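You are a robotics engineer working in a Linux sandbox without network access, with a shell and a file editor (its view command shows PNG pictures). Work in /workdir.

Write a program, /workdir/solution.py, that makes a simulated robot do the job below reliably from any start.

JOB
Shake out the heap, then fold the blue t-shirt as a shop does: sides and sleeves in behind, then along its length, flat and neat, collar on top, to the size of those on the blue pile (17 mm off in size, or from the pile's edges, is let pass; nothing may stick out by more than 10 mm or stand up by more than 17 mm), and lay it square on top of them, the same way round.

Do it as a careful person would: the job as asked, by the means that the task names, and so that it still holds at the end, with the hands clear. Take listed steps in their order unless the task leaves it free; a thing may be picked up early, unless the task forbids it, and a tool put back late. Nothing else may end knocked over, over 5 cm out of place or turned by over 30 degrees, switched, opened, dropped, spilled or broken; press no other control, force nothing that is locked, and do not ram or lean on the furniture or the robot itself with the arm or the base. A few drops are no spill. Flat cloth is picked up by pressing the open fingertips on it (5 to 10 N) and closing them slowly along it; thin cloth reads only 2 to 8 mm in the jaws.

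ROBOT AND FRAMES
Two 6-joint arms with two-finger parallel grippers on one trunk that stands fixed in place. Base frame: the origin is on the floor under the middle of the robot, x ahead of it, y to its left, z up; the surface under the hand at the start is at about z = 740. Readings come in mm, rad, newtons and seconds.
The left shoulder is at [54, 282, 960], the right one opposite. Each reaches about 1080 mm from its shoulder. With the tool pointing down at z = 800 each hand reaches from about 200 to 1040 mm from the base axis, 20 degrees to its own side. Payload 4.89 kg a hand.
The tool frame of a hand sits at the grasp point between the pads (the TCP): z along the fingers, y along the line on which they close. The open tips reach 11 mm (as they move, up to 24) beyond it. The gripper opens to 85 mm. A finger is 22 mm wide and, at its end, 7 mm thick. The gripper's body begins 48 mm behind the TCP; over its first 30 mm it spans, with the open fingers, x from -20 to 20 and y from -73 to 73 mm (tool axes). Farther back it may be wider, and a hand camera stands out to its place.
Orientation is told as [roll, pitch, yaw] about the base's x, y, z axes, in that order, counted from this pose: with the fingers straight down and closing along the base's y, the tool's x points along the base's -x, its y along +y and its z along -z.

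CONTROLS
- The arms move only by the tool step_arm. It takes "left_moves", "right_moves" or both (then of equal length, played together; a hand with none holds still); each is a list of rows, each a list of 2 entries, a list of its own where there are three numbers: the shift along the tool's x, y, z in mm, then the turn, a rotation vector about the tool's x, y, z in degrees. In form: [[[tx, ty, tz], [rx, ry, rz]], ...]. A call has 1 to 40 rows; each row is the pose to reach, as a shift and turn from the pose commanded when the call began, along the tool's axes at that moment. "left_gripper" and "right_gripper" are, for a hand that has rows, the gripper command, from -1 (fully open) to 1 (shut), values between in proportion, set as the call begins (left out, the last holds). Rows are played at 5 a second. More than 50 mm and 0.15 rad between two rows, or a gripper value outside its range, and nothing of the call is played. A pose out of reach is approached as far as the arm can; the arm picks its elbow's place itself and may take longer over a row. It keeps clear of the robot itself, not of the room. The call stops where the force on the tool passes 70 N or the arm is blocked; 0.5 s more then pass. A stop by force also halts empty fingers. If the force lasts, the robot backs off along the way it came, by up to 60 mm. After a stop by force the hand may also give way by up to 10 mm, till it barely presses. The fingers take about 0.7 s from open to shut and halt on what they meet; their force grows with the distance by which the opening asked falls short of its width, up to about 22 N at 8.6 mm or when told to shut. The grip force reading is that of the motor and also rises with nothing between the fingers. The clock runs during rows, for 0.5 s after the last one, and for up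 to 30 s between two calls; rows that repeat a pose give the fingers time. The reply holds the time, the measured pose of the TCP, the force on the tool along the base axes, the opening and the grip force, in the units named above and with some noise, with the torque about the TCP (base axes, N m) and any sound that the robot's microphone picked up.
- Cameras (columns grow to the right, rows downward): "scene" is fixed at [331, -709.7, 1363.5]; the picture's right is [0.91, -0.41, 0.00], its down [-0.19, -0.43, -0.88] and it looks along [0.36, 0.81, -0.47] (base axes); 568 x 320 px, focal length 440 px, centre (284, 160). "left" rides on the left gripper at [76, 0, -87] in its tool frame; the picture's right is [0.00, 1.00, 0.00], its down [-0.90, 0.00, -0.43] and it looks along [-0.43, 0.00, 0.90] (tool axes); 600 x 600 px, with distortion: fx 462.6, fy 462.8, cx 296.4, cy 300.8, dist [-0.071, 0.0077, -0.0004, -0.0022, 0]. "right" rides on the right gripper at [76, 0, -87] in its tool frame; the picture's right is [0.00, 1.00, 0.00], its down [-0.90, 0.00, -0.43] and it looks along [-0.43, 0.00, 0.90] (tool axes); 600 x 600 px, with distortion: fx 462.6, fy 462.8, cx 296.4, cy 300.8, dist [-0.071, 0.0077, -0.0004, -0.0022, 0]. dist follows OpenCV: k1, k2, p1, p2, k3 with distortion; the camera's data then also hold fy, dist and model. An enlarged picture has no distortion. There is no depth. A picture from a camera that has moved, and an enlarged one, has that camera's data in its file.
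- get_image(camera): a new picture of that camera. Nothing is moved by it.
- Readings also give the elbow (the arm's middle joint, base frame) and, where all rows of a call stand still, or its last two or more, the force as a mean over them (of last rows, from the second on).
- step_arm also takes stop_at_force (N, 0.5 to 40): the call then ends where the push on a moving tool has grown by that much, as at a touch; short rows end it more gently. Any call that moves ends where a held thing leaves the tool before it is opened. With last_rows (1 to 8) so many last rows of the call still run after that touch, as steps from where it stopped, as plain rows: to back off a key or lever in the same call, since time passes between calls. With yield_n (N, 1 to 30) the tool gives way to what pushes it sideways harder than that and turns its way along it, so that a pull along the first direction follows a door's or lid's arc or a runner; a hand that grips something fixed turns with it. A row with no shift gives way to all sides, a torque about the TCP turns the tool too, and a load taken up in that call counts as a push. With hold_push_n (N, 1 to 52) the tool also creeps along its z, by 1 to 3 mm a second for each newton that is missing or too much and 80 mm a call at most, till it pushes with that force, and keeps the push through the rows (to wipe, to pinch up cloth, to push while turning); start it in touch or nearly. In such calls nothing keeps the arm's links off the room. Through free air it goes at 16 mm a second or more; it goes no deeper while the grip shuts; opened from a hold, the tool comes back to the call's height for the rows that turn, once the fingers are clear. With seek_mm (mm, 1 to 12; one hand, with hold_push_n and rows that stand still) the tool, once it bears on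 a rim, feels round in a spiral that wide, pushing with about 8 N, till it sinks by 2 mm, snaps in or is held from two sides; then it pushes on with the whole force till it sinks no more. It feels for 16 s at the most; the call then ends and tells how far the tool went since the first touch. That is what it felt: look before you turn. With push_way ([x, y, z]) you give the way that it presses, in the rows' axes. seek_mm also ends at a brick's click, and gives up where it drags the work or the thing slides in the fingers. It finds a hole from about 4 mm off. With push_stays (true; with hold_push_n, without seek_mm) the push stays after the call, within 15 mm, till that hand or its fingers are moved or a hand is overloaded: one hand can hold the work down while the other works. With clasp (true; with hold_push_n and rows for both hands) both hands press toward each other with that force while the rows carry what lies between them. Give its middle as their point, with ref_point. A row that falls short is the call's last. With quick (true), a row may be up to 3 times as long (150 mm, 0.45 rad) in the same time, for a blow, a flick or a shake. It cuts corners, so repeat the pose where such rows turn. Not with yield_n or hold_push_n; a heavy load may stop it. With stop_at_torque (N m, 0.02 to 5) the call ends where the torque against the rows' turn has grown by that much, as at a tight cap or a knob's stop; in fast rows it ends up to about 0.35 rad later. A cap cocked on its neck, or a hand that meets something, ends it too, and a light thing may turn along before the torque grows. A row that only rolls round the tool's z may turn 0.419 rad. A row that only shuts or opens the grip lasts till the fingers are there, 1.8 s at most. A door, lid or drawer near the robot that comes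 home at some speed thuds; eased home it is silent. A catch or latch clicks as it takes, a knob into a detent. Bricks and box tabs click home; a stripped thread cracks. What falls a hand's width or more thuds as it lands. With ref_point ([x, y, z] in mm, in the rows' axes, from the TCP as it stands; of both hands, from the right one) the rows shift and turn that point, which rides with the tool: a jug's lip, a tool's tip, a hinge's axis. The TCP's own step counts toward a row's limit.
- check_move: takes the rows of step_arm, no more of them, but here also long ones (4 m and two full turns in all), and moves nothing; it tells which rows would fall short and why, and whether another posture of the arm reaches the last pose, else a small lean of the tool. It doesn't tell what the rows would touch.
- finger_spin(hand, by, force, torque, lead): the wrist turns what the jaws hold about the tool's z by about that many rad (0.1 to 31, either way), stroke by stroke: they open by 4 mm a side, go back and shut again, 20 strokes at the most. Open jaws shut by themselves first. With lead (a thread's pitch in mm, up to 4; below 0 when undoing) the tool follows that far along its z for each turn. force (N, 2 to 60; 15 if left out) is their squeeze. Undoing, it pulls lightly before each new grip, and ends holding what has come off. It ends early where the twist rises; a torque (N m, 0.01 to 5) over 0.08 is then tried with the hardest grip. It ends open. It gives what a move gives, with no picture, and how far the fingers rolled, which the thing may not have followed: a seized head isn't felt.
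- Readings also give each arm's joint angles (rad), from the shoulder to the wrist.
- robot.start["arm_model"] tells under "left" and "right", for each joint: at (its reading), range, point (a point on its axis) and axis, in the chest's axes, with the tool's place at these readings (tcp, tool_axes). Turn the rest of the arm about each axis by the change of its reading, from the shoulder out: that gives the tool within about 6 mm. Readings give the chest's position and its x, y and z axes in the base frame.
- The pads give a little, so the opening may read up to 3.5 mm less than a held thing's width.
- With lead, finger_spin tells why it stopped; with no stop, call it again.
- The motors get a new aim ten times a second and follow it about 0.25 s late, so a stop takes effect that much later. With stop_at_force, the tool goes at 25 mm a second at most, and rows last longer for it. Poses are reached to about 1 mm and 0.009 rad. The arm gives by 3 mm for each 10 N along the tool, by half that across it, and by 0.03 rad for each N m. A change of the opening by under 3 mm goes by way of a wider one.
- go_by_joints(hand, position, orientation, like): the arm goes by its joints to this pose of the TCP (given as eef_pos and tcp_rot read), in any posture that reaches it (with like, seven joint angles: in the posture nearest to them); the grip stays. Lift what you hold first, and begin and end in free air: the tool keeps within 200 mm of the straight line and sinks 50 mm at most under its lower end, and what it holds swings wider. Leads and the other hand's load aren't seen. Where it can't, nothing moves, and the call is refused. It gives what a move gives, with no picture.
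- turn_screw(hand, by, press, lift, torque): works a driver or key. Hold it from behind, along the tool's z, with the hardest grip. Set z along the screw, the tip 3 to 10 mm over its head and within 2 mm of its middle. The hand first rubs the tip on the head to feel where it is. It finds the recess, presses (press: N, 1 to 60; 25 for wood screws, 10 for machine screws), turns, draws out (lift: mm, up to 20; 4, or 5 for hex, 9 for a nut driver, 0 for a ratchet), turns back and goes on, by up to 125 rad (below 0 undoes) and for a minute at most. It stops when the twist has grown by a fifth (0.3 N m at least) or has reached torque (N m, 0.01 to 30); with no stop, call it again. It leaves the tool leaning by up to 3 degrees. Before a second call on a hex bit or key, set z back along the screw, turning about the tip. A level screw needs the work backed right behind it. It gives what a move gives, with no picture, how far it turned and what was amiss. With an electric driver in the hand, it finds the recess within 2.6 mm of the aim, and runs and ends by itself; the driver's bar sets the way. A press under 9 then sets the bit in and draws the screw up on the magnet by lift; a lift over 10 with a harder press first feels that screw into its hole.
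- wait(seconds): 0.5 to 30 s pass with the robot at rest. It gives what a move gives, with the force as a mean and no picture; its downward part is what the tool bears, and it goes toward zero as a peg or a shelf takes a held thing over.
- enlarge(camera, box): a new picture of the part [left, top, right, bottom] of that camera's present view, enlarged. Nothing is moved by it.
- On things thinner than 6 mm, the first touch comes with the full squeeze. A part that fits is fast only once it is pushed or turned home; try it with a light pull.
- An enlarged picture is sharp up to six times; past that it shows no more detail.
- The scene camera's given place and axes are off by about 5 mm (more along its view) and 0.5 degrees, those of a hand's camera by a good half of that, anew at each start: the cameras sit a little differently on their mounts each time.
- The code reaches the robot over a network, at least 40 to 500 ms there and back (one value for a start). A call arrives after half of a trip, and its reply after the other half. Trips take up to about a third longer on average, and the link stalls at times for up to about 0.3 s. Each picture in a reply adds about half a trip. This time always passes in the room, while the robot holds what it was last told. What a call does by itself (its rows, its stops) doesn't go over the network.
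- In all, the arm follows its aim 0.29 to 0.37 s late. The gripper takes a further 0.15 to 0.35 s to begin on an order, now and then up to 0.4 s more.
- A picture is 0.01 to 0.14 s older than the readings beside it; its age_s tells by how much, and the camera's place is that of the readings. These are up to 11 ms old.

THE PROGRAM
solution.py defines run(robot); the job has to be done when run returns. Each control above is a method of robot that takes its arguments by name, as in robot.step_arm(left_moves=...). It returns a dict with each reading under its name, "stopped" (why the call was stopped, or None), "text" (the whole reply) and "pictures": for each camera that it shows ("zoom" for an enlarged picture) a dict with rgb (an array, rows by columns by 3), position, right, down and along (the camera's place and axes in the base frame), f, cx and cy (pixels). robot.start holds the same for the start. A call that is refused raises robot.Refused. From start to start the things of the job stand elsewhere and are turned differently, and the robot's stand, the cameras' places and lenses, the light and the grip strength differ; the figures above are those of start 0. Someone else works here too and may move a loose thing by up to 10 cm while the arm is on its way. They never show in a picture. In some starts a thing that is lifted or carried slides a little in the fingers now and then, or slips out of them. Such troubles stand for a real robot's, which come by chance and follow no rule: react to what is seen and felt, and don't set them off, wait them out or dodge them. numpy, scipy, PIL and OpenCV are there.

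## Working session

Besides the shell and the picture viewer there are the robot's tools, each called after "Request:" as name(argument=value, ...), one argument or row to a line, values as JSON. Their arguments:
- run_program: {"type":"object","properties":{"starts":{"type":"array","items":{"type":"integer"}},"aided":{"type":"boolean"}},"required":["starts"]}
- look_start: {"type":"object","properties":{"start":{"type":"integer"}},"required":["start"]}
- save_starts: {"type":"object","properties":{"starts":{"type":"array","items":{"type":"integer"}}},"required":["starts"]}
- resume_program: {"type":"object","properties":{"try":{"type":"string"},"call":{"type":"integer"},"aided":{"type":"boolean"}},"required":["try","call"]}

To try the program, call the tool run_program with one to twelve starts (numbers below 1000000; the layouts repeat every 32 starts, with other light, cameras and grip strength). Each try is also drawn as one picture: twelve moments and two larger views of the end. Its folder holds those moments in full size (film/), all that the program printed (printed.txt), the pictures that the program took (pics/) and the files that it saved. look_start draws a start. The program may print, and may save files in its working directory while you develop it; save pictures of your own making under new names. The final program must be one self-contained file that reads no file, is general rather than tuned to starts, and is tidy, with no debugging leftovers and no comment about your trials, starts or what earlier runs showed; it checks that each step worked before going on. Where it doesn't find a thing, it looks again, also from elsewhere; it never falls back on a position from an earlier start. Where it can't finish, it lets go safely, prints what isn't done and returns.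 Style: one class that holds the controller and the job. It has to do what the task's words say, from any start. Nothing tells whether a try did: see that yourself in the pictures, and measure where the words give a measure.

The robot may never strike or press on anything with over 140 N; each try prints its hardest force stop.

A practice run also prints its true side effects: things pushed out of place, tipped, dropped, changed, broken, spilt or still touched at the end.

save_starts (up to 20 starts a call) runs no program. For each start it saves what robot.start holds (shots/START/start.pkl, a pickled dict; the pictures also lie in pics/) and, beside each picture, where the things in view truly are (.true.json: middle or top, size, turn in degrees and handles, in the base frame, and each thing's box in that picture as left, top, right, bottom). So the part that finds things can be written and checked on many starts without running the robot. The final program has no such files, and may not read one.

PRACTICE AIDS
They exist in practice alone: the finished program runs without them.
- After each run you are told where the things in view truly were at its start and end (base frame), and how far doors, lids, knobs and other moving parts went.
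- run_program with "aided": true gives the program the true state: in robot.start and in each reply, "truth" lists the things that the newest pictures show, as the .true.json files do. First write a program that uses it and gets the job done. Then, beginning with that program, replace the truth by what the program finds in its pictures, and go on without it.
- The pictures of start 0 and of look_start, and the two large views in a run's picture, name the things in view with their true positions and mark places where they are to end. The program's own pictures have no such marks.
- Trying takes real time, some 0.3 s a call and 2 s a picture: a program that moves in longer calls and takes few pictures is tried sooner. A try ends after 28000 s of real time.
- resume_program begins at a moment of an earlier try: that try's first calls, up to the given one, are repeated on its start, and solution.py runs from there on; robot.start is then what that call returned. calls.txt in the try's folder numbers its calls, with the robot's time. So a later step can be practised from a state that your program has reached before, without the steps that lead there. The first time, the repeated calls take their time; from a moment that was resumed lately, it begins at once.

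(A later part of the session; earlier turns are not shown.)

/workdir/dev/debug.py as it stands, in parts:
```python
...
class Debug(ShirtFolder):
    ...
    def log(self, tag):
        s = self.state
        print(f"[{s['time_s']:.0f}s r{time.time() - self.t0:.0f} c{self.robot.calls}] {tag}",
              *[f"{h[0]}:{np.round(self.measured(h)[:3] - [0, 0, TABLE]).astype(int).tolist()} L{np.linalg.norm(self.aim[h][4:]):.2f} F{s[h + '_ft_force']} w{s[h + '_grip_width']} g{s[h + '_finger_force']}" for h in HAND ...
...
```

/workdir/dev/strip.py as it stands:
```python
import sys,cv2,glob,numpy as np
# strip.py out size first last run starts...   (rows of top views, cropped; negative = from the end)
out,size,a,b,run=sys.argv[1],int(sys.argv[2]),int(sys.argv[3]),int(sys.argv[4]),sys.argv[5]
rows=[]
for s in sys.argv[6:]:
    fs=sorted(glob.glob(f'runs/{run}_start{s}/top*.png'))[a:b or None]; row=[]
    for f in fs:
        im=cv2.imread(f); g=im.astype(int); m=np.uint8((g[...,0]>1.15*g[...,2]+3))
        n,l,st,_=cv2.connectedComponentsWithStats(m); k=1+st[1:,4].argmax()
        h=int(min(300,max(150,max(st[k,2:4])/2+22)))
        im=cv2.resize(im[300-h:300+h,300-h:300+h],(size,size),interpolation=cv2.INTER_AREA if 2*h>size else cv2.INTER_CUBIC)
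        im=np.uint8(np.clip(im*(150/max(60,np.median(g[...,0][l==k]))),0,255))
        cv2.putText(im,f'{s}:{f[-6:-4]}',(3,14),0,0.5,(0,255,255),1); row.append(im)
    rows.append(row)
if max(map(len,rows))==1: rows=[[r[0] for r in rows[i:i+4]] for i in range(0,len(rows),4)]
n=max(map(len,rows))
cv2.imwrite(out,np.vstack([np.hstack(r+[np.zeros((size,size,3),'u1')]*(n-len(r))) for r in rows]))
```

View /workdir/view/m.png

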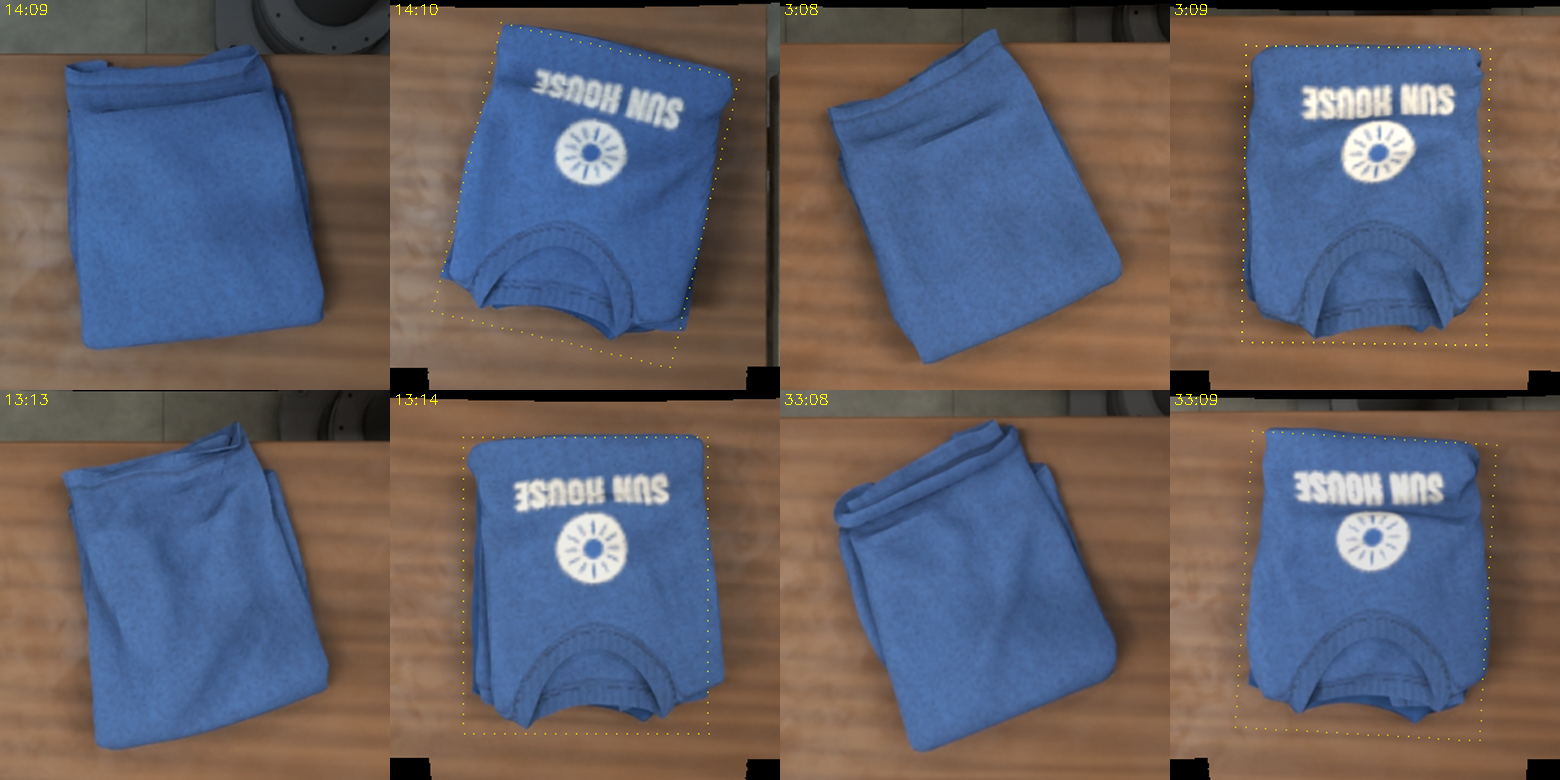

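```bash
cd /workdir; python3 dev/strip.py view/m.png 400 2 3 023 5 7 47 9 2 6 8 36 13 14 3 33; sed -n '/c114/,/c123/p' runs/023_start2/log.txt | cut -c1-220; sed -n '/c107/,/c114/p' runs/023_start13/log.txt | cut -c1-220;  grep -A1 -B3 "c 133 None" runs/023_start2/log.txt | cut -c1-220; sed -n 112,136p runs/023_start2/calls.txt
```

```text
[245s r1781 c114] step again l:[426, 499, 401] L0.00 F[0.3, -0.3, -0.5] w84.8 g0.0 r:[469, -482, 293] L0.23 F[-1.1, -0.5, 1.0] w85.1 g0.0
    view 10 c 116 origin [106.0, -780.0]
    truth top 37.0 open 0.26 c [428.0, -478.0, 754.0] own [[304, -507, 744], [341, -545, 743], [431, -427, 752], [443, -530, 757]] neck [340.0, -494.0, 741.0]
    fit 0 0
    yoke 0.92 [458.81  -1.53] -1.75
    shoulders [418.56  62.   420.25 -62.  ]
    SHORT c 117 None ['left hand out of reach, approached as far as the arm can: row 20 (row 20: the arm would meet the other arm; short by 5.0 mm and 0.0 rad)']
[254s r1792 c117] step tips l:[345, -377, 141] L0.14 F[0.1, -1.2, 0.3] w39.7 g0.1 r:[521, -530, 146] L0.01 F[-0.3, 0.0, 0.4] w40.0 g0.0
    view 11 c 119 origin [106.0, -780.0]
    truth top 37.0 open 0.26 c [428.0, -478.0, 754.0] own [[304, -507, 744], [341, -545, 743], [431, -427, 752], [443, -530, 757]] neck [340.0, -494.0, 741.0]
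    fit 0 0
    yoke 0.92 [458.8    0.67] -1.87
    shoulders [417.   62.  421.3 -62. ]
    SHORT c 120 None ['left hand out of reach, approached as far as the arm can: row 21 (row 21: the arm would meet the other arm; short by 12.0 mm and 0.035 rad)']
[264s r1805 c120] step tips l:[342, -383, 139] L0.14 F[-0.9, -0.4, -0.6] w40.5 g0.1 r:[524, -531, 141] L0.01 F[0.0, 0.0, -0.2] w40.2 g0.0
    view 12 c 122 origin [106.0, -780.0]
    truth top 37.0 open 0.26 c [428.0, -478.0, 754.0] own [[304, -507, 744], [341, -545, 743], [431, -427, 752], [443, -530, 757]] neck [340.0, -494.0, 741.0]
    fit 0 0
    yoke 0.95 [ 4.5871e+02 -3.1000e-01] -1.43
    shoulders [418.54  62.   420.76 -62.  ]
    SHORT c 123 None ['left hand out of reach, approached as far as the arm can: row 21 (row 21: the arm would meet the other arm; short by 4.0 mm and 0.0 rad)']
[275s r1817 c123] step tips l:[341, -379, 146] L0.14 F[-0.7, 0.0, 0.3] w40.4 g0.1 r:[521, -530, 148] L0.01 F[0.4, -0.1, 0.1] w39.6 g0.0
    changed left 0.04 0.0
[299s r1932 c130] pinched l:[321, -574, 9] L0.55 F[1.1, -1.9, 8.6] w2.5 g2.3 r:[429, -499, 399] L0.00 F[0.4, 0.3, -0.1] w39.7 g0.0
[302s r1972 c132] pinched anew l:[320, -573, 9] L0.55 F[0.6, -1.9, 8.6] w1.9 g20.9 r:[429, -499, 399] L0.00 F[1.0, -0.3, 1.0] w39.7 g0.1
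    SHORT c 133 None []
[305s r2011 c133] put down l:[399, -504, 437] L0.85 F[-13.4, -0.4, -47.3] w1.7 g20.6 r:[431, -499, 416] L0.00 F[13.4, 1.8, 45.3] w39.7 g0.0
112 241.6 s get_image
113 244.6 s step_arm
114 244.8 s get_image
115 247.1 s step_arm
116 247.2 s get_image
117 253.6 s step_arm
118 258.5 s step_arm
119 258.6 s get_image
120 264.4 s step_arm
121 269.5 s step_arm
122 269.6 s get_image
123 275.3 s step_arm
124 281.3 s step_arm
125 281.4 s get_image
126 288.5 s step_arm
127 288.6 s get_image
128 291.5 s step_arm
129 293.2 s step_arm
130 298.9 s step_arm
131 300.9 s step_arm
132 302.2 s step_arm
133 305.1 s step_arm
134 306.5 s step_arm
135 308.2 s step_arm
136 309.7 s step_arm
```

View /workdir/view/m.png

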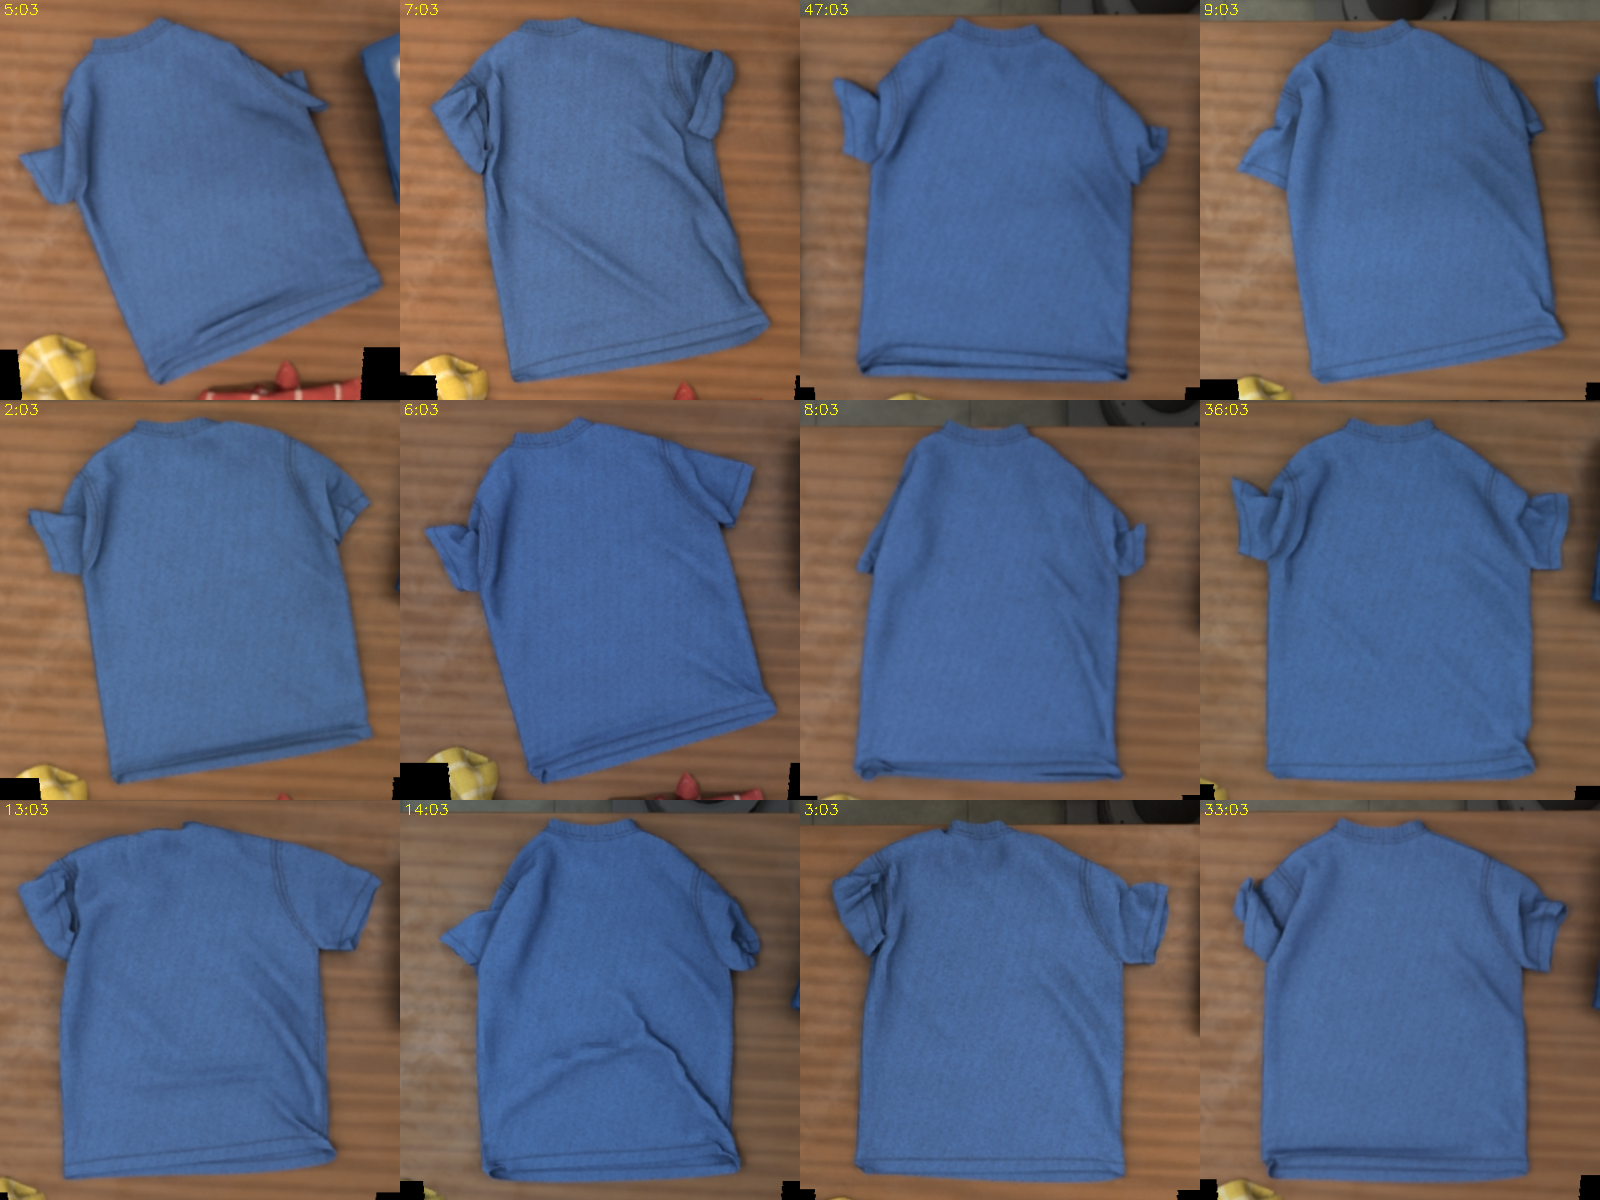

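```bash
cd /workdir; sed -n '/widths/,/on pile/p' runs/023_start13/log.txt | cut -c1-200; grep -B8 -A8 "SHORT c 114" runs/023_start13/log.txt | cut -c1-200; grep -h "would meet\|out of reach" runs/01[3-8]*/log.txt | cut -c1-200 | head -20; cat dev/caps.py dev/mock.py
```

```text
    widths [166.51 176.7 ] 9.53
    changed left 0.01 0.0
    changed right 0.01 0.0
[363s r2627 c153] pinched l:[637, -288, 3] L0.15 F[-0.7, 1.3, 7.1] w2.2 g24.4 r:[662, -414, 3] L0.15 F[1.1, -0.2, 5.7] w3.8 g23.6
    hem fold [-10.44 -12.53] 429.03 418.03
    SHORT c 156 None ['left hand out of reach, approached as far as the arm can: row 6 (row 6: the arm would meet the other arm; short by 6.0 mm and 0.0 rad)']
    pile [377.91 -30.92] 0.22
    view 13 c 160 origin [18.0, -714.0]
    truth top 41.0 open 0.25 c [332.0, -417.0, 754.0] own [[224, -447, 742], [233, -445, 749], [300, -390, 747], [332, -451, 756]] neck [244.0, -452.0, 742.0]
    packet 208.12 208.12 230.21 width 186.32 1.87 0.83
    profile [93. 89. 85. 84. 84. 85.] [-89. -90. -87. -84. -79. -61.]
    changed left 0.02 0.0
    changed right 0.05 0.0
[394s r2754 c168] pinched l:[397, -339, 9] L0.15 F[-1.3, -1.1, 5.9] w7.2 g23.5 r:[432, -464, 9] L0.16 F[-0.5, 0.7, 7.8] w6.9 g23.9
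    pile under the hands [ 1.17 -1.5 ] 0.64
[406s r2866 c171] on pile l:[287, 35, 58] L0.15 F[1.4, -0.2, 1.1] w7.3 g23.8 r:[292, -97, 56] L0.15 F[0.9, 0.5, 3.1] w6.9 g24.3
[270s r2368 c109] laid l:[256, -272, 8] L0.51 F[-0.6, -0.4, 1.0] w2.3 g24.2 r:[322, -577, 8] L0.00 F[0.1, 0.1, 0.9] w2.6 g23.8
[274s r2387 c111] step shoulders l:[235, -274, 108] L1.16 F[0.1, 1.1, -0.6] w22.2 g0.0 r:[301, -584, 106] L0.00 F[0.7, 0.6, 0.1] w21.9 g0.1
    view 8 c 113 origin [148.0, -712.0]
    truth top 21.0 open 0.96 c [423.0, -400.0, 743.0] own [[600, -195, 746], [683, -500, 751], [325, -597, 755], [264, -205, 752]] neck [241.0, -458.0, 742.0]
    fit 1.0 1.0
    yoke 1.0 [427.9    3.21] -0.0
    sleeves [3129 7590] [210.7  245.88] hem [-2. -2. -1. -2. -2. -1. -1. -1. -2. -2. -2.] sides -0.29 5.15 yoke [397. 408. 421. 419. 429. 411. 396.]
    shoulders [ 378.15  145.    386.48 -145.  ]
    SHORT c 114 None ['left hand out of reach, approached as far as the arm can: row 24 (row 24: the arm would meet the other arm; short by 9.0 mm and 0.035 rad)']
[286s r2397 c114] step shoulders l:[242, -253, 151] L1.13 F[0.1, -0.2, 0.2] w36.3 g0.1 r:[318, -571, 147] L0.02 F[0.4, 0.7, -0.1] w35.4 g0.0
    view 9 c 116 origin [148.0, -711.0]
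    truth top 21.0 open 0.96 c [423.0, -400.0, 743.0] own [[600, -195, 746], [683, -500, 751], [325, -597, 755], [264, -205, 752]] neck [241.0, -458.0, 742.0]
    fit 1.0 1.0
    yoke 1.0 [427.76   2.72] -0.12
    sleeves [3108 7577] [210.48 245.86] hem [-3. -2. -1. -2. -1. -1. -1. -1. -1. -3. -3.] sides -0.2 5.11 yoke [397. 408. 422. 419. 429. 411. 396.]
    changed right 0.0 0.0
[299s r2430 c121] pinched l:[434, 500, 397] L0.00 F[0.9, 0.0, -0.9] w29.4 g0.0 r:[670, -499, 2] L0.01 F[-0.4, -0.2, 6.3] w2.2 g23.6
    SHORT c 39 None ['left hand out of reach, approached as far as the arm can: row 5 (row 5: the arm would meet the other arm; short by 19.0 mm and 0.017 rad)', 'right hand out of reach, approached a
    SHORT c 107 None ['left hand out of reach, approached as far as the arm can: row 5 (row 5: the arm would meet the other arm; short by 15.0 mm and 0.0 rad)', 'right hand out of reach, approached as
    SHORT c 14 None ['left hand out of reach, approached as far as the arm can: row 2 (row 2: the arm would meet the other arm; short by 4.0 mm and 0.017 rad)']
    SHORT c 17 None ['left hand out of reach, approached as far as the arm can: row 1 (row 1: the arm would meet the other arm; short by 29.0 mm and 0.07 rad)', 'right hand out of reach, approached as
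    SHORT c 20 None ['left hand out of reach, approached as far as the arm can: row 10 (row 10: the arm would meet the other arm; short by 7.0 mm and 0.017 rad)']
    SHORT c 21 None ['left hand out of reach, approached as far as the arm can: row 1 (row 1: the arm would meet the other arm; short by 15.0 mm and 0.017 rad)']
    SHORT c 24 None ['left hand out of reach, approached as far as the arm can: row 1 (row 1: the arm would meet the other arm; short by 41.0 mm and 0.07 rad)']
    SHORT c 25 None ['right hand out of reach, approached as far as the arm can: row 1 (row 1: the arm would meet the other arm; short by 25.0 mm and 0.0 rad)']
    SHORT c 27 None ['left hand out of reach, approached as far as the arm can: row 4 (row 4: the arm would meet the other arm; short by 44.0 mm and 0.052 rad)']
    SHORT c 30 None ['left hand out of reach, approached as far as the arm can: row 19 (row 19: the arm would meet the other arm; short by 37.0 mm and 0.052 rad)']
    SHORT c 62 None ['left hand out of reach, approached as far as the arm can: row 10 (row 10: the arm would meet the other arm; short by 9.0 mm and 0.017 rad)']
    SHORT c 63 None ['left hand out of reach, approached as far as the arm can: row 1 (row 1: the arm would meet the other arm; short by 16.0 mm and 0.017 rad)']
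    SHORT c 66 None ['left hand out of reach, approached as far as the arm can: row 1 (row 1: the arm would meet the other arm; short by 10.0 mm and 0.017 rad)', 'the right upper arm leant on somethin
    SHORT c 67 None ['right hand out of reach, approached as far as the arm can: row 1 (row 1: the arm would meet the other arm; short by 34.0 mm and 0.0 rad)']
    SHORT c 69 None ['left hand out of reach, approached as far as the arm can: row 4 (row 4: the arm would meet the other arm; short by 25.0 mm and 0.017 rad)']
    SHORT c 75 None ['left hand out of reach, approached as far as the arm can: row 3 (row 3: the arm would meet the other arm; short by 24.0 mm and 0.017 rad)', 'right hand out of reach, approached a
    SHORT c 80 None ['left hand out of reach, approached as far as the arm can: row 19 (row 19: the arm would meet the other arm; short by 48.0 mm and 0.087 rad)', 'right hand out of reach, approached
    SHORT c 86 None ['left hand out of reach, approached as far as the arm can: row 3 (row 3: the arm would meet the other arm; short by 24.0 mm and 0.017 rad)', 'right hand out of reach, approached a
    SHORT c 94 None ['left hand out of reach, approached as far as the arm can: row 3 (row 3: the arm would meet the other arm; short by 24.0 mm and 0.017 rad)', 'right hand out of reach, approached a
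    SHORT c 99 None ['left hand out of reach, approached as far as the arm can: row 19 (row 19: the arm would meet the other arm; short by 48.0 mm and 0.07 rad)']
import pickle,sys,re,numpy as np
sys.path.insert(0,'dev')
exec(open('dev/main.py').read())
S=[]
for s in (0,32,64):
    out,model=pickle.load(open(f'runs/015_start{s}/out.pkl','rb')); S+=out
def skel(hand,q):
    base=vec(60,420*SIDE[hand],960); F=axes(q); z=F[:,2]
    w2=q[:3]-(242+TIP)*z
    d=w2[:2]-base[:2]; az=bearing(d)+SIDE[hand]*np.arcsin(min(1,134/np.linalg.norm(d)))
    out=vec(*heading(az),0); inn=-SIDE[hand]*vec(*normal(heading(az)),0)
    w1o=w2-100*unit(np.cross(z,vec(*normal(heading(az)),0)))
    r,h=(w1o-base)@out,(w1o-base)[2]; D=np.hypot(r,h)
    a=np.arctan2(h,r)+np.arccos(np.clip((425**2+D*D-392**2)/(2*425*D),-1,1))
    el=base+425*(np.cos(a)*out+np.sin(a)*vec(0,0,1))
    return {'ped':(base-vec(0,0,300),base+vec(0,0,10)),'sh':(base,base+150*inn),'up':(base+138*inn,el+138*inn),'el':(el,el+150*inn),'fo':(el+7*inn,w1o-127*inn),'w1':(w1o-127*inn,w1o),'w2':(w1o,w2),'tool':(w2,q[:3]-80*z),'cam':(tcp(q)+F@vec(60,0,-90),tcp(q)+F@vec(80,0,-90))},el+7*inn
def dist(a,b):
    t=np.linspace(0,1,40)[:,None]
    A=a[0]+t*(a[1]-a[0]);B=b[0]+t*(b[1]-b[0])
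    return np.linalg.norm(A[:,None]-B[None],axis=2).min()
R=dict(ped=70,sh=62,up=56,el=58,fo=48,w1=42,w2=42,tool=45,cam=30)
if __name__=="__main__":
  for s in S:
    K={h:skel(h,s['aim'][h]) for h in HANDS}
    why=set(re.findall(r"(left|right) hand[^\n]*?(other arm|robot's body|joint \d|itself)",s['text']))
    pairs=sorted((dist(K['left'][0][a],K['right'][0][b])-R[a]-R[b],a,b) for a in R for b in R)
    own=sorted((dist(K['right'][0][a],K['right'][0][b])-R[a]-R[b],a,b) for a in ('ped','sh','up') for b in ('w1','w2','tool','cam'))
    print(s['ok'],why,[np.round(s['aim'][h][:3]-[0,0,740]).astype(int).tolist() for h in HANDS],'%d %s-%s'%pairs[0],'| own %d %s-%s'%own[0], 'e%d'%np.linalg.norm(K['right'][1]-s['e']['right']))
"""Kinematic stand-in: checks row limits and shows stored top views."""
import sys,os,pickle,json,cv2,numpy as np
from scipy.spatial.transform import Rotation as R
sys.path.insert(0,'/workdir/dev'); from off import load
DOWN=np.diag([-1.,1,-1])
class Refused(Exception): pass
class Mock:
    Refused=Refused
    def __init__(s,world):
        s.start=pickle.load(open('/workdir/shots/9/start.pkl','rb')); s.st=dict(s.start); s.world=world; s.t=0; s.rel=0
        s.P={h:np.array(s.start[h+'_eef_pos'],float) for h in('left','right')}; s.F={h:DOWN.copy() for h in s.P}; s.yaw={h:0. for h in s.P}
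    def step_arm(s,**k):
        st=dict(s.st); st['stopped']=None; st['text']=''; rel=False
        for h in s.P:
            if h+'_moves' not in k: continue
            rows=k[h+'_moves']; assert 1<=len(rows)<=40
            p0,F0=s.P[h].copy(),s.F[h].copy(); lim=3 if k.get('quick') else 1
            if 'stop_at_force' in k: rows=rows[:max(1,len(rows)-1)]
            for t,r in rows:
                p=p0+F0@np.array(t); F=F0@R.from_rotvec(r,degrees=True).as_matrix()
                d=R.from_matrix(F@s.F[h].T).as_rotvec()
                assert np.linalg.norm(p-s.P[h])<=50*lim and np.linalg.norm(d)<=.15*lim,(h,np.linalg.norm(p-s.P[h]),d)
                s.yaw[h]+=d[2]; s.P[h],s.F[h]=p,F
            st[h+'_eef_pos']=s.P[h].tolist(); st[h+'_tcp_rot']=R.from_matrix(s.F[h]@DOWN.T).as_euler('xyz').tolist()
            st[h+'_joint angles']=[0]*6+[s.yaw[h]*(1 if h=='left' else -1)]
            st[h+'_ft_force']=[0,0,6 if 'hold_push_n' in k else 0]
            if h+'_gripper' in k:
                w=max(3,(1-k[h+'_gripper'])*42.5)
                if st[h+'_grip_width']<5<w: rel=True
                st[h+'_grip_width']=w; st[h+'_finger_force']=20
        s.rel+=rel; s.t+=.2*len(rows)+.8; st['time_s']=s.t
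        if 'stop_at_force' in k: st['stopped']='touch'
        s.st=st; return st
    def get_image(s,camera):
        F,P=s.F[camera],s.P[camera]
        pic=dict(position=P+F@[76,0,-87],right=F@[0,1,0],down=F@[-.902,0,-.431],along=F@[-.431,0,.902],f=462.6,cx=296.4,cy=300.8)
        v,u=np.indices((600,600)); d=((u-pic['cx'])/pic['f'])[...,None]*pic['right']+((v-pic['cy'])/pic['f'])[...,None]*pic['down']+pic['along']
        def hit(z):
            g=pic['position']+d*((z-pic['position'][2])/d[...,2])[...,None]; return (g[...,1]+1100).astype('f4'),(g[...,0]-100).astype('f4')
        low,high=s.world(s.rel)
        a=cv2.remap(low,*hit(744),cv2.INTER_LINEAR); b=cv2.remap(high,*hit(778),cv2.INTER_LINEAR)
        pic['rgb']=np.where(cv2.erode(b,np.ones((3,3)))>0,b,a)
        return dict(s.st,pictures={camera:pic})
```

```bash
cd /workdir; python3 dev/strip.py view/m.png 480 6 10 023 47 7; python3 dev/strip.py view/n.png 480 4 8 023 2; python3 -c "
import cv2,numpy as np
cv2.imwrite('view/m.png',np.vstack([cv2.imread('view/m.png'),cv2.imread('view/n.png')]))";  sed -n '/view 7 /,/step again/p' runs/023_start47/log.txt | cut -c1-200
```

```text
    view 7 c 100 origin [216.0, -670.0]
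    truth top 26.0 open 0.96 c [481.0, -352.0, 744.0] own [[615, -111, 746], [749, -398, 754], [487, -619, 742], [294, -182, 743]] neck [312.0, -435.0, 742.0]
    fit 1.0 1.0
    yoke 1.0 [422.55   0.88] -0.25
    sleeves [7458 6117] [253.13 242.21] hem [ 1.  0. -0.  0.  1.  1.  1.  1.  2.  2.  2.] sides -1.34 1.92 yoke [390. 403. 418. 414. 424. 405. 391.]
    changed right 0.01 0.0
[268s r2118 c105] pinched l:[430, 500, 405] L0.00 F[-1.0, -0.3, 0.1] w30.4 g0.1 r:[744, -404, 2] L0.01 F[-0.7, 1.1, 4.8] w2.6 g36.9
[271s r2147 c106] over l:[430, 500, 405] L0.00 F[-0.5, -0.1, -0.3] w30.4 g0.1 r:[679, -279, 11] L0.00 F[-0.3, -0.6, 0.7] w2.6 g36.9
    view 8 c 110 origin [204.0, -653.0]
    truth top 29.0 open 0.85 c [483.0, -343.0, 745.0] own [[626, -115, 746], [676, -268, 755], [519, -584, 744], [294, -181, 744]] neck [311.0, -435.0, 742.0]
    view 9 c 112 origin [204.0, -654.0]
    truth top 29.0 open 0.85 c [483.0, -343.0, 745.0] own [[626, -115, 746], [676, -268, 755], [519, -584, 744], [294, -181, 744]] neck [311.0, -435.0, 742.0]
    changed right 0.02 0.0
[292s r2222 c117] pinched l:[430, 501, 405] L0.00 F[-0.3, 0.6, -1.0] w29.7 g0.0 r:[527, -577, 2] L0.00 F[-1.2, 1.1, 7.1] w1.4 g36.8
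[296s r2257 c118] over l:[430, 500, 405] L0.00 F[0.6, 0.3, -0.2] w29.7 g0.0 r:[399, -360, 13] L0.00 F[0.0, -0.1, 0.4] w1.4 g36.2
    view 10 c 122 origin [204.0, -618.0]
    truth top 26.0 open 0.76 c [476.0, -330.0, 745.0] own [[626, -115, 746], [675, -271, 756], [393, -364, 755], [295, -182, 744]] neck [310.0, -438.0, 742.0]
    first side [ 91.1  110.69] 9.31
    profile [ 86.  92.  96. 101. 105. 107. 108. 108. 106. 101.] [-155. -155. -156. -157. -158. -159. -204. -233. -229. -169.]
[304s r2284 c122] step again l:[430, 500, 405] L0.00 F[0.3, 0.4, 0.3] w84.7 g0.1 r:[549, -350, 472] L0.23 F[0.0, -0.3, 0.2] w84.8 g0.1
```

View /workdir/view/m.png

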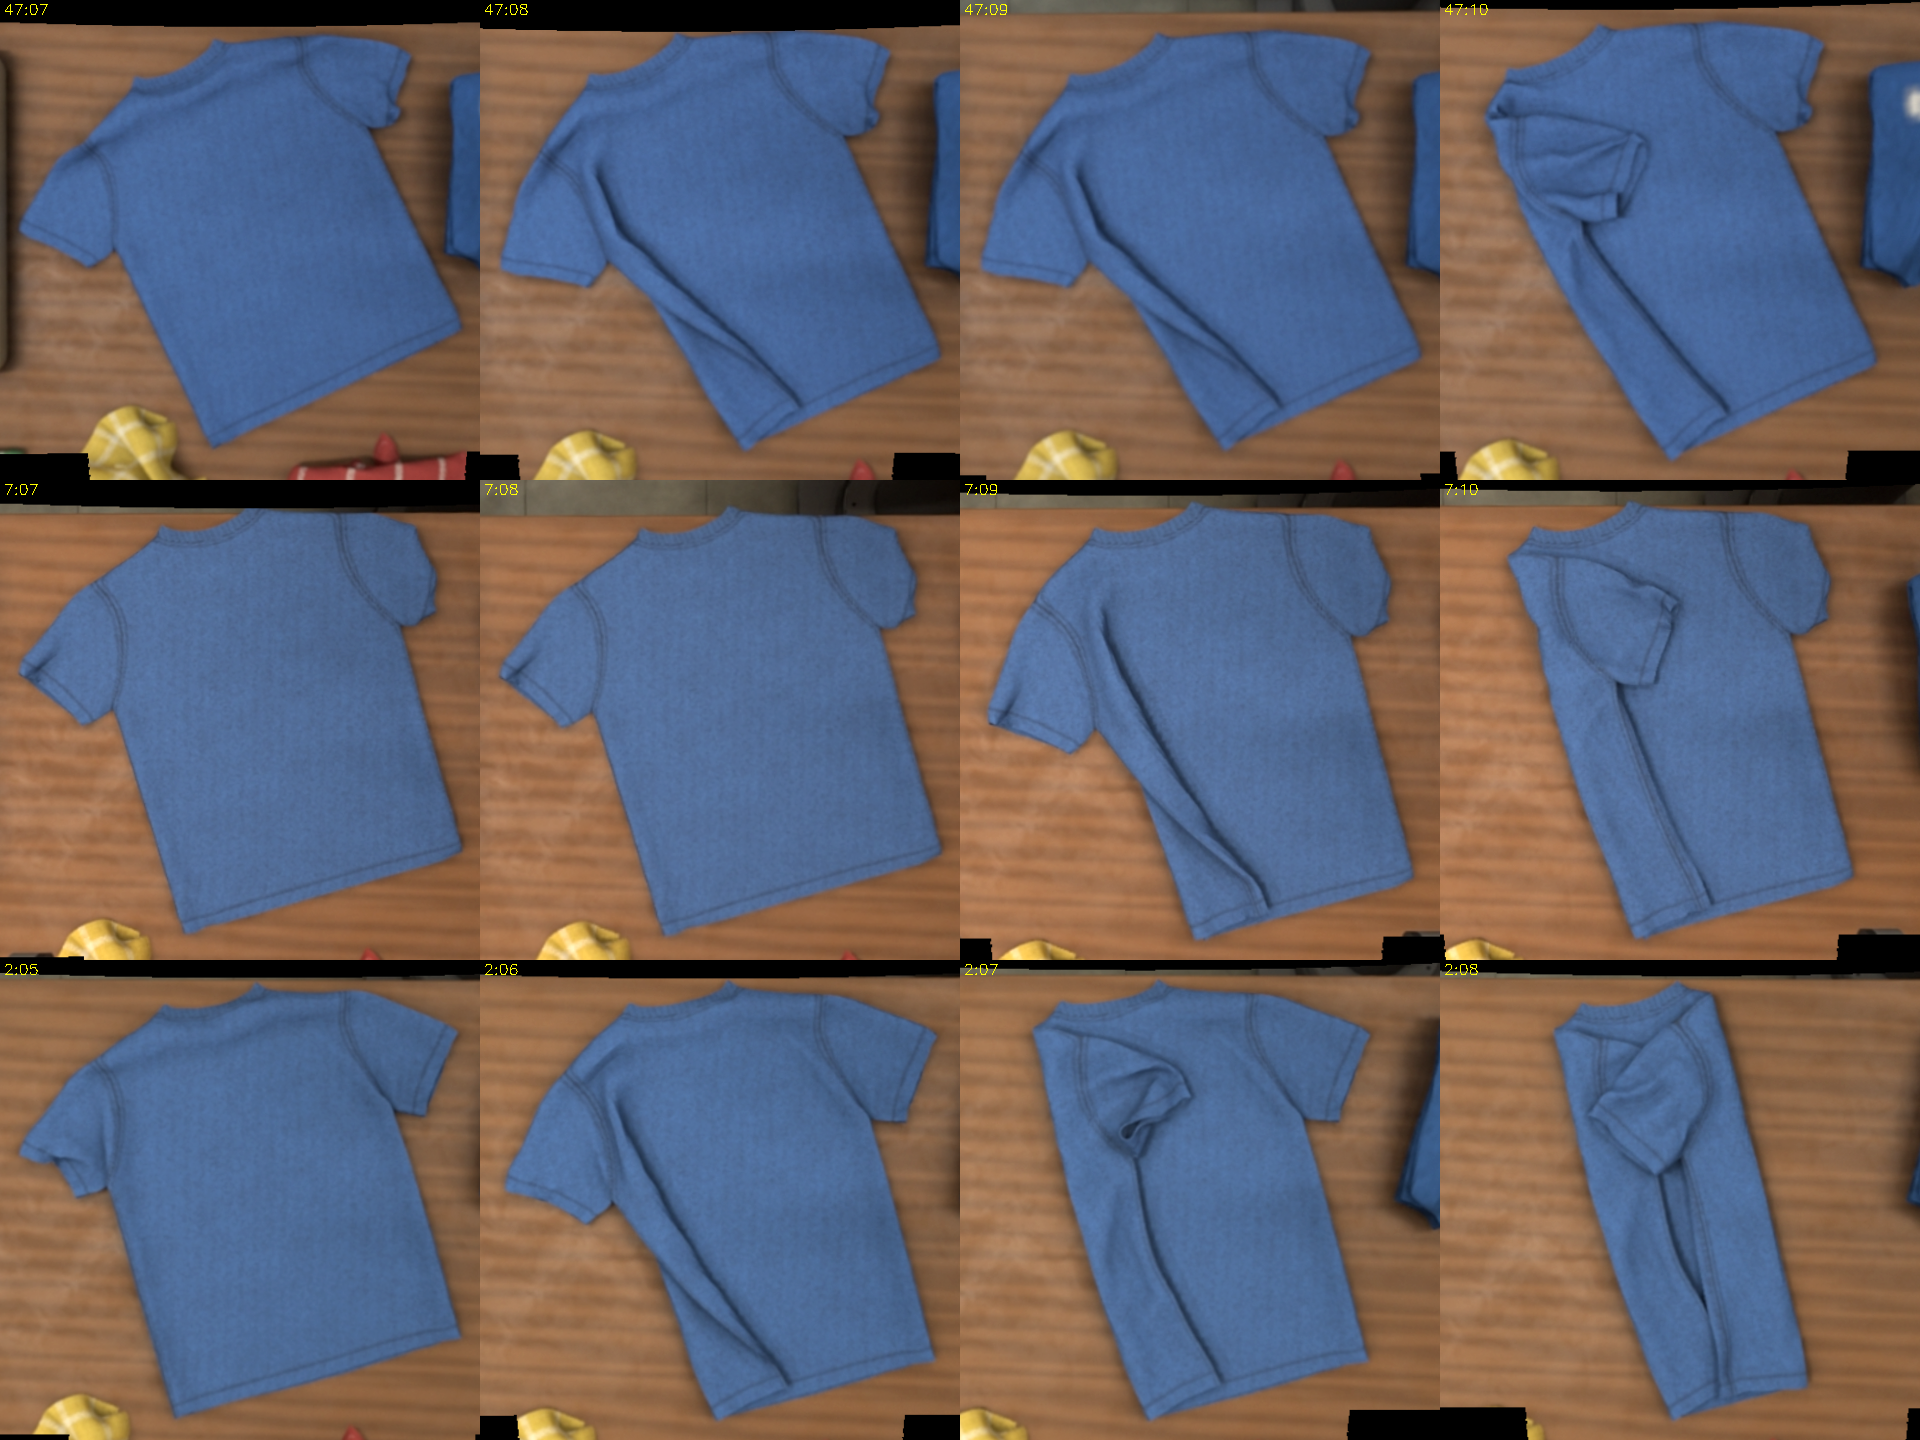

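```bash
cd /workdir; cat > dev/t_fold.py <<'E'
import re,sys,glob,numpy as np,ast
for d in sorted(sum([glob.glob(f'runs/{r}_start*') for r in sys.argv[1:]],[])):
    L=open(d+'/log.txt').read().split('\n')
    for i,l in enumerate(L):
        if 'first side' not in l: continue
        j=max(k for k in range(i) if 'sleeves [' in L[k])
        t=[x for x in L[:j] if 'truth top' in x][-1]
        own=np.array(ast.literal_eval(re.search(r'own (\[\[.*\]\])',t).group(1)))[:,:2]; neck=np.array(ast.literal_eval(t.split('neck ')[1]))[:2]
        o=own[:2].mean(0); a=(neck-o)/np.linalg.norm(neck-o); M=np.array([a,[-a[1],a[0]]]).T
        reach=re.findall(r'\[([^\]]*)\]',L[j])[1]
        ev=[]
        for x in L[j:]:
            if 'widths' in x or 'step' in x: break
            m=re.search(r'\] (pinched|over) l:(\[[^\]]*\]).*? w([\d.]+).*r:(\[[^\]]*\]).*? w([\d.]+)',x)
            if m:
                for p,w in((m.group(2),m.group(3)),(m.group(4),m.group(5))):
                    p=np.array(ast.literal_eval(p))
                    if p[2]<60: ev.append((m.group(1)[0],((p[:2]-o)@M).round().astype(int).tolist(),w))
        prof=[x for x in L[i:i+22] if 'profile' in x]
        f=lambda x,k:[int(float(v)) for v in re.findall(r'\[([^\]]*)\]',x)[k].split()]
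        cu=[e for e in ev if e[1][0]>150]; co=[e for e in ev if e[1][0]<150]
        print(d[5:],'reach',reach,'| cuff',[(e[1]) for e in cu],[e[2] for e in cu if e[0]=='p'],'| res',f(prof[0],0)[7:9], f(prof[1],1)[7:9] if len(prof)>1 else '', '| corner',[e[1][1] for e in co],'res',f(prof[0],0)[:2],(f(prof[1],0)[:2],f(prof[1],1)[:2]) if len(prof)>1 else '')
E
python3 dev/t_fold.py 022 023
```

```text
022_start0 reach 218.92 242.43 | cuff [[266, 201], [300, -38], [302, -232], [309, 30]] ['2.7', '3.8'] | res [91, 91] [-89, -89] | corner [161, 19, -136, -18] res [87, 90] ([81, 84], [-80, -82])
023_start13 reach 210.48 245.86 | cuff [[329, 178], [324, -40], [318, -240], [323, 17]] ['3.0', '2.1'] | res [85, 80] [-92, -94] | corner [154, 15, -144, -8] res [85, 89] ([79, 84], [-76, -80])
023_start14 reach 236.5  241.55 | cuff [[285, 196], [305, -42], [309, -234], [321, 31]] ['1.9', '2.2'] | res [92, 91] [-94, -94] | corner [160, 23, -140, -15] res [83, 86] ([76, 79], [-87, -89])
023_start2 reach 242.35 245.84 | cuff [[286, 219], [309, -32], [318, -226], [320, 53]] ['2.7', '2.4'] | res [97, 94] [-84, -85] | corner [156, 24, -141, -6] res [88, 92] ([79, 85], [-75, -77])
023_start3 reach 242.5  239.11 | cuff [[292, 225], [300, -39], [305, -230], [318, 41]] ['2.3', '2.5'] | res [96, 96] [-83, -85] | corner [158, 29, -134, -16] res [86, 91] ([78, 84], [-77, -80])
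023_start33 reach 252.5  235.69 | cuff [[269, 211], [299, -35], [305, -228], [312, 27]] ['2.5', '3.1'] | res [85, 95] [-86, -85] | corner [158, 24, -139, -35] res [77, 80] ([68, 74], [-86, -91])
023_start47 reach 253.13 242.21 | cuff [[281, 222], [301, -29]] ['1.4'] | res [108, 106]  | corner [162, 21] res [86, 92] 
023_start6 reach 221.91 210.37 | cuff [[291, 182], [303, -47], [302, -213], [310, 9]] ['3.7', '2.5'] | res [87, 86] [-81, -79] | corner [148, 12, -153, -41] res [78, 81] ([70, 76], [-89, -90])
023_start7 reach 250.63 216.18 | cuff [[279, 206], [309, -36], [293, -203], [309, 31]] ['3.0', '3.7'] | res [91, 89] [-72, -73] | corner [151, 23, -143, -22] res [83, 85] ([75, 79], [-73, -74])
```

```bash
cd /workdir; python3 - <<'E'
import glob,cv2,numpy as np
rows=[]
for d in ['022_start0','023_start3','023_start33','023_start14','023_start13']:
    fs=sorted(glob.glob(f'runs/{d}/pics/*.png'))
    a=cv2.imread(fs[-2])[0:380,50:550]; s=cv2.imread(fs[-1])
    m=(s[...,0]>1.3*s[...,2].astype(int)+10); m[:150]=0
    ys,xs=np.nonzero(m); cx=int(np.median(xs)) if len(xs) else 200; x0=max(0,cx-100)
    b=cv2.resize(s[200:320,x0:x0+200],(500,300),interpolation=cv2.INTER_CUBIC)
    rows.append(np.vstack([a,b]))
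im=np.hstack(rows); cv2.imwrite('view/m.png',cv2.resize(np.uint8(np.clip(im*1.3,0,255)),None,fx=.8,fy=.8))
E
```

```text
(no output)
```

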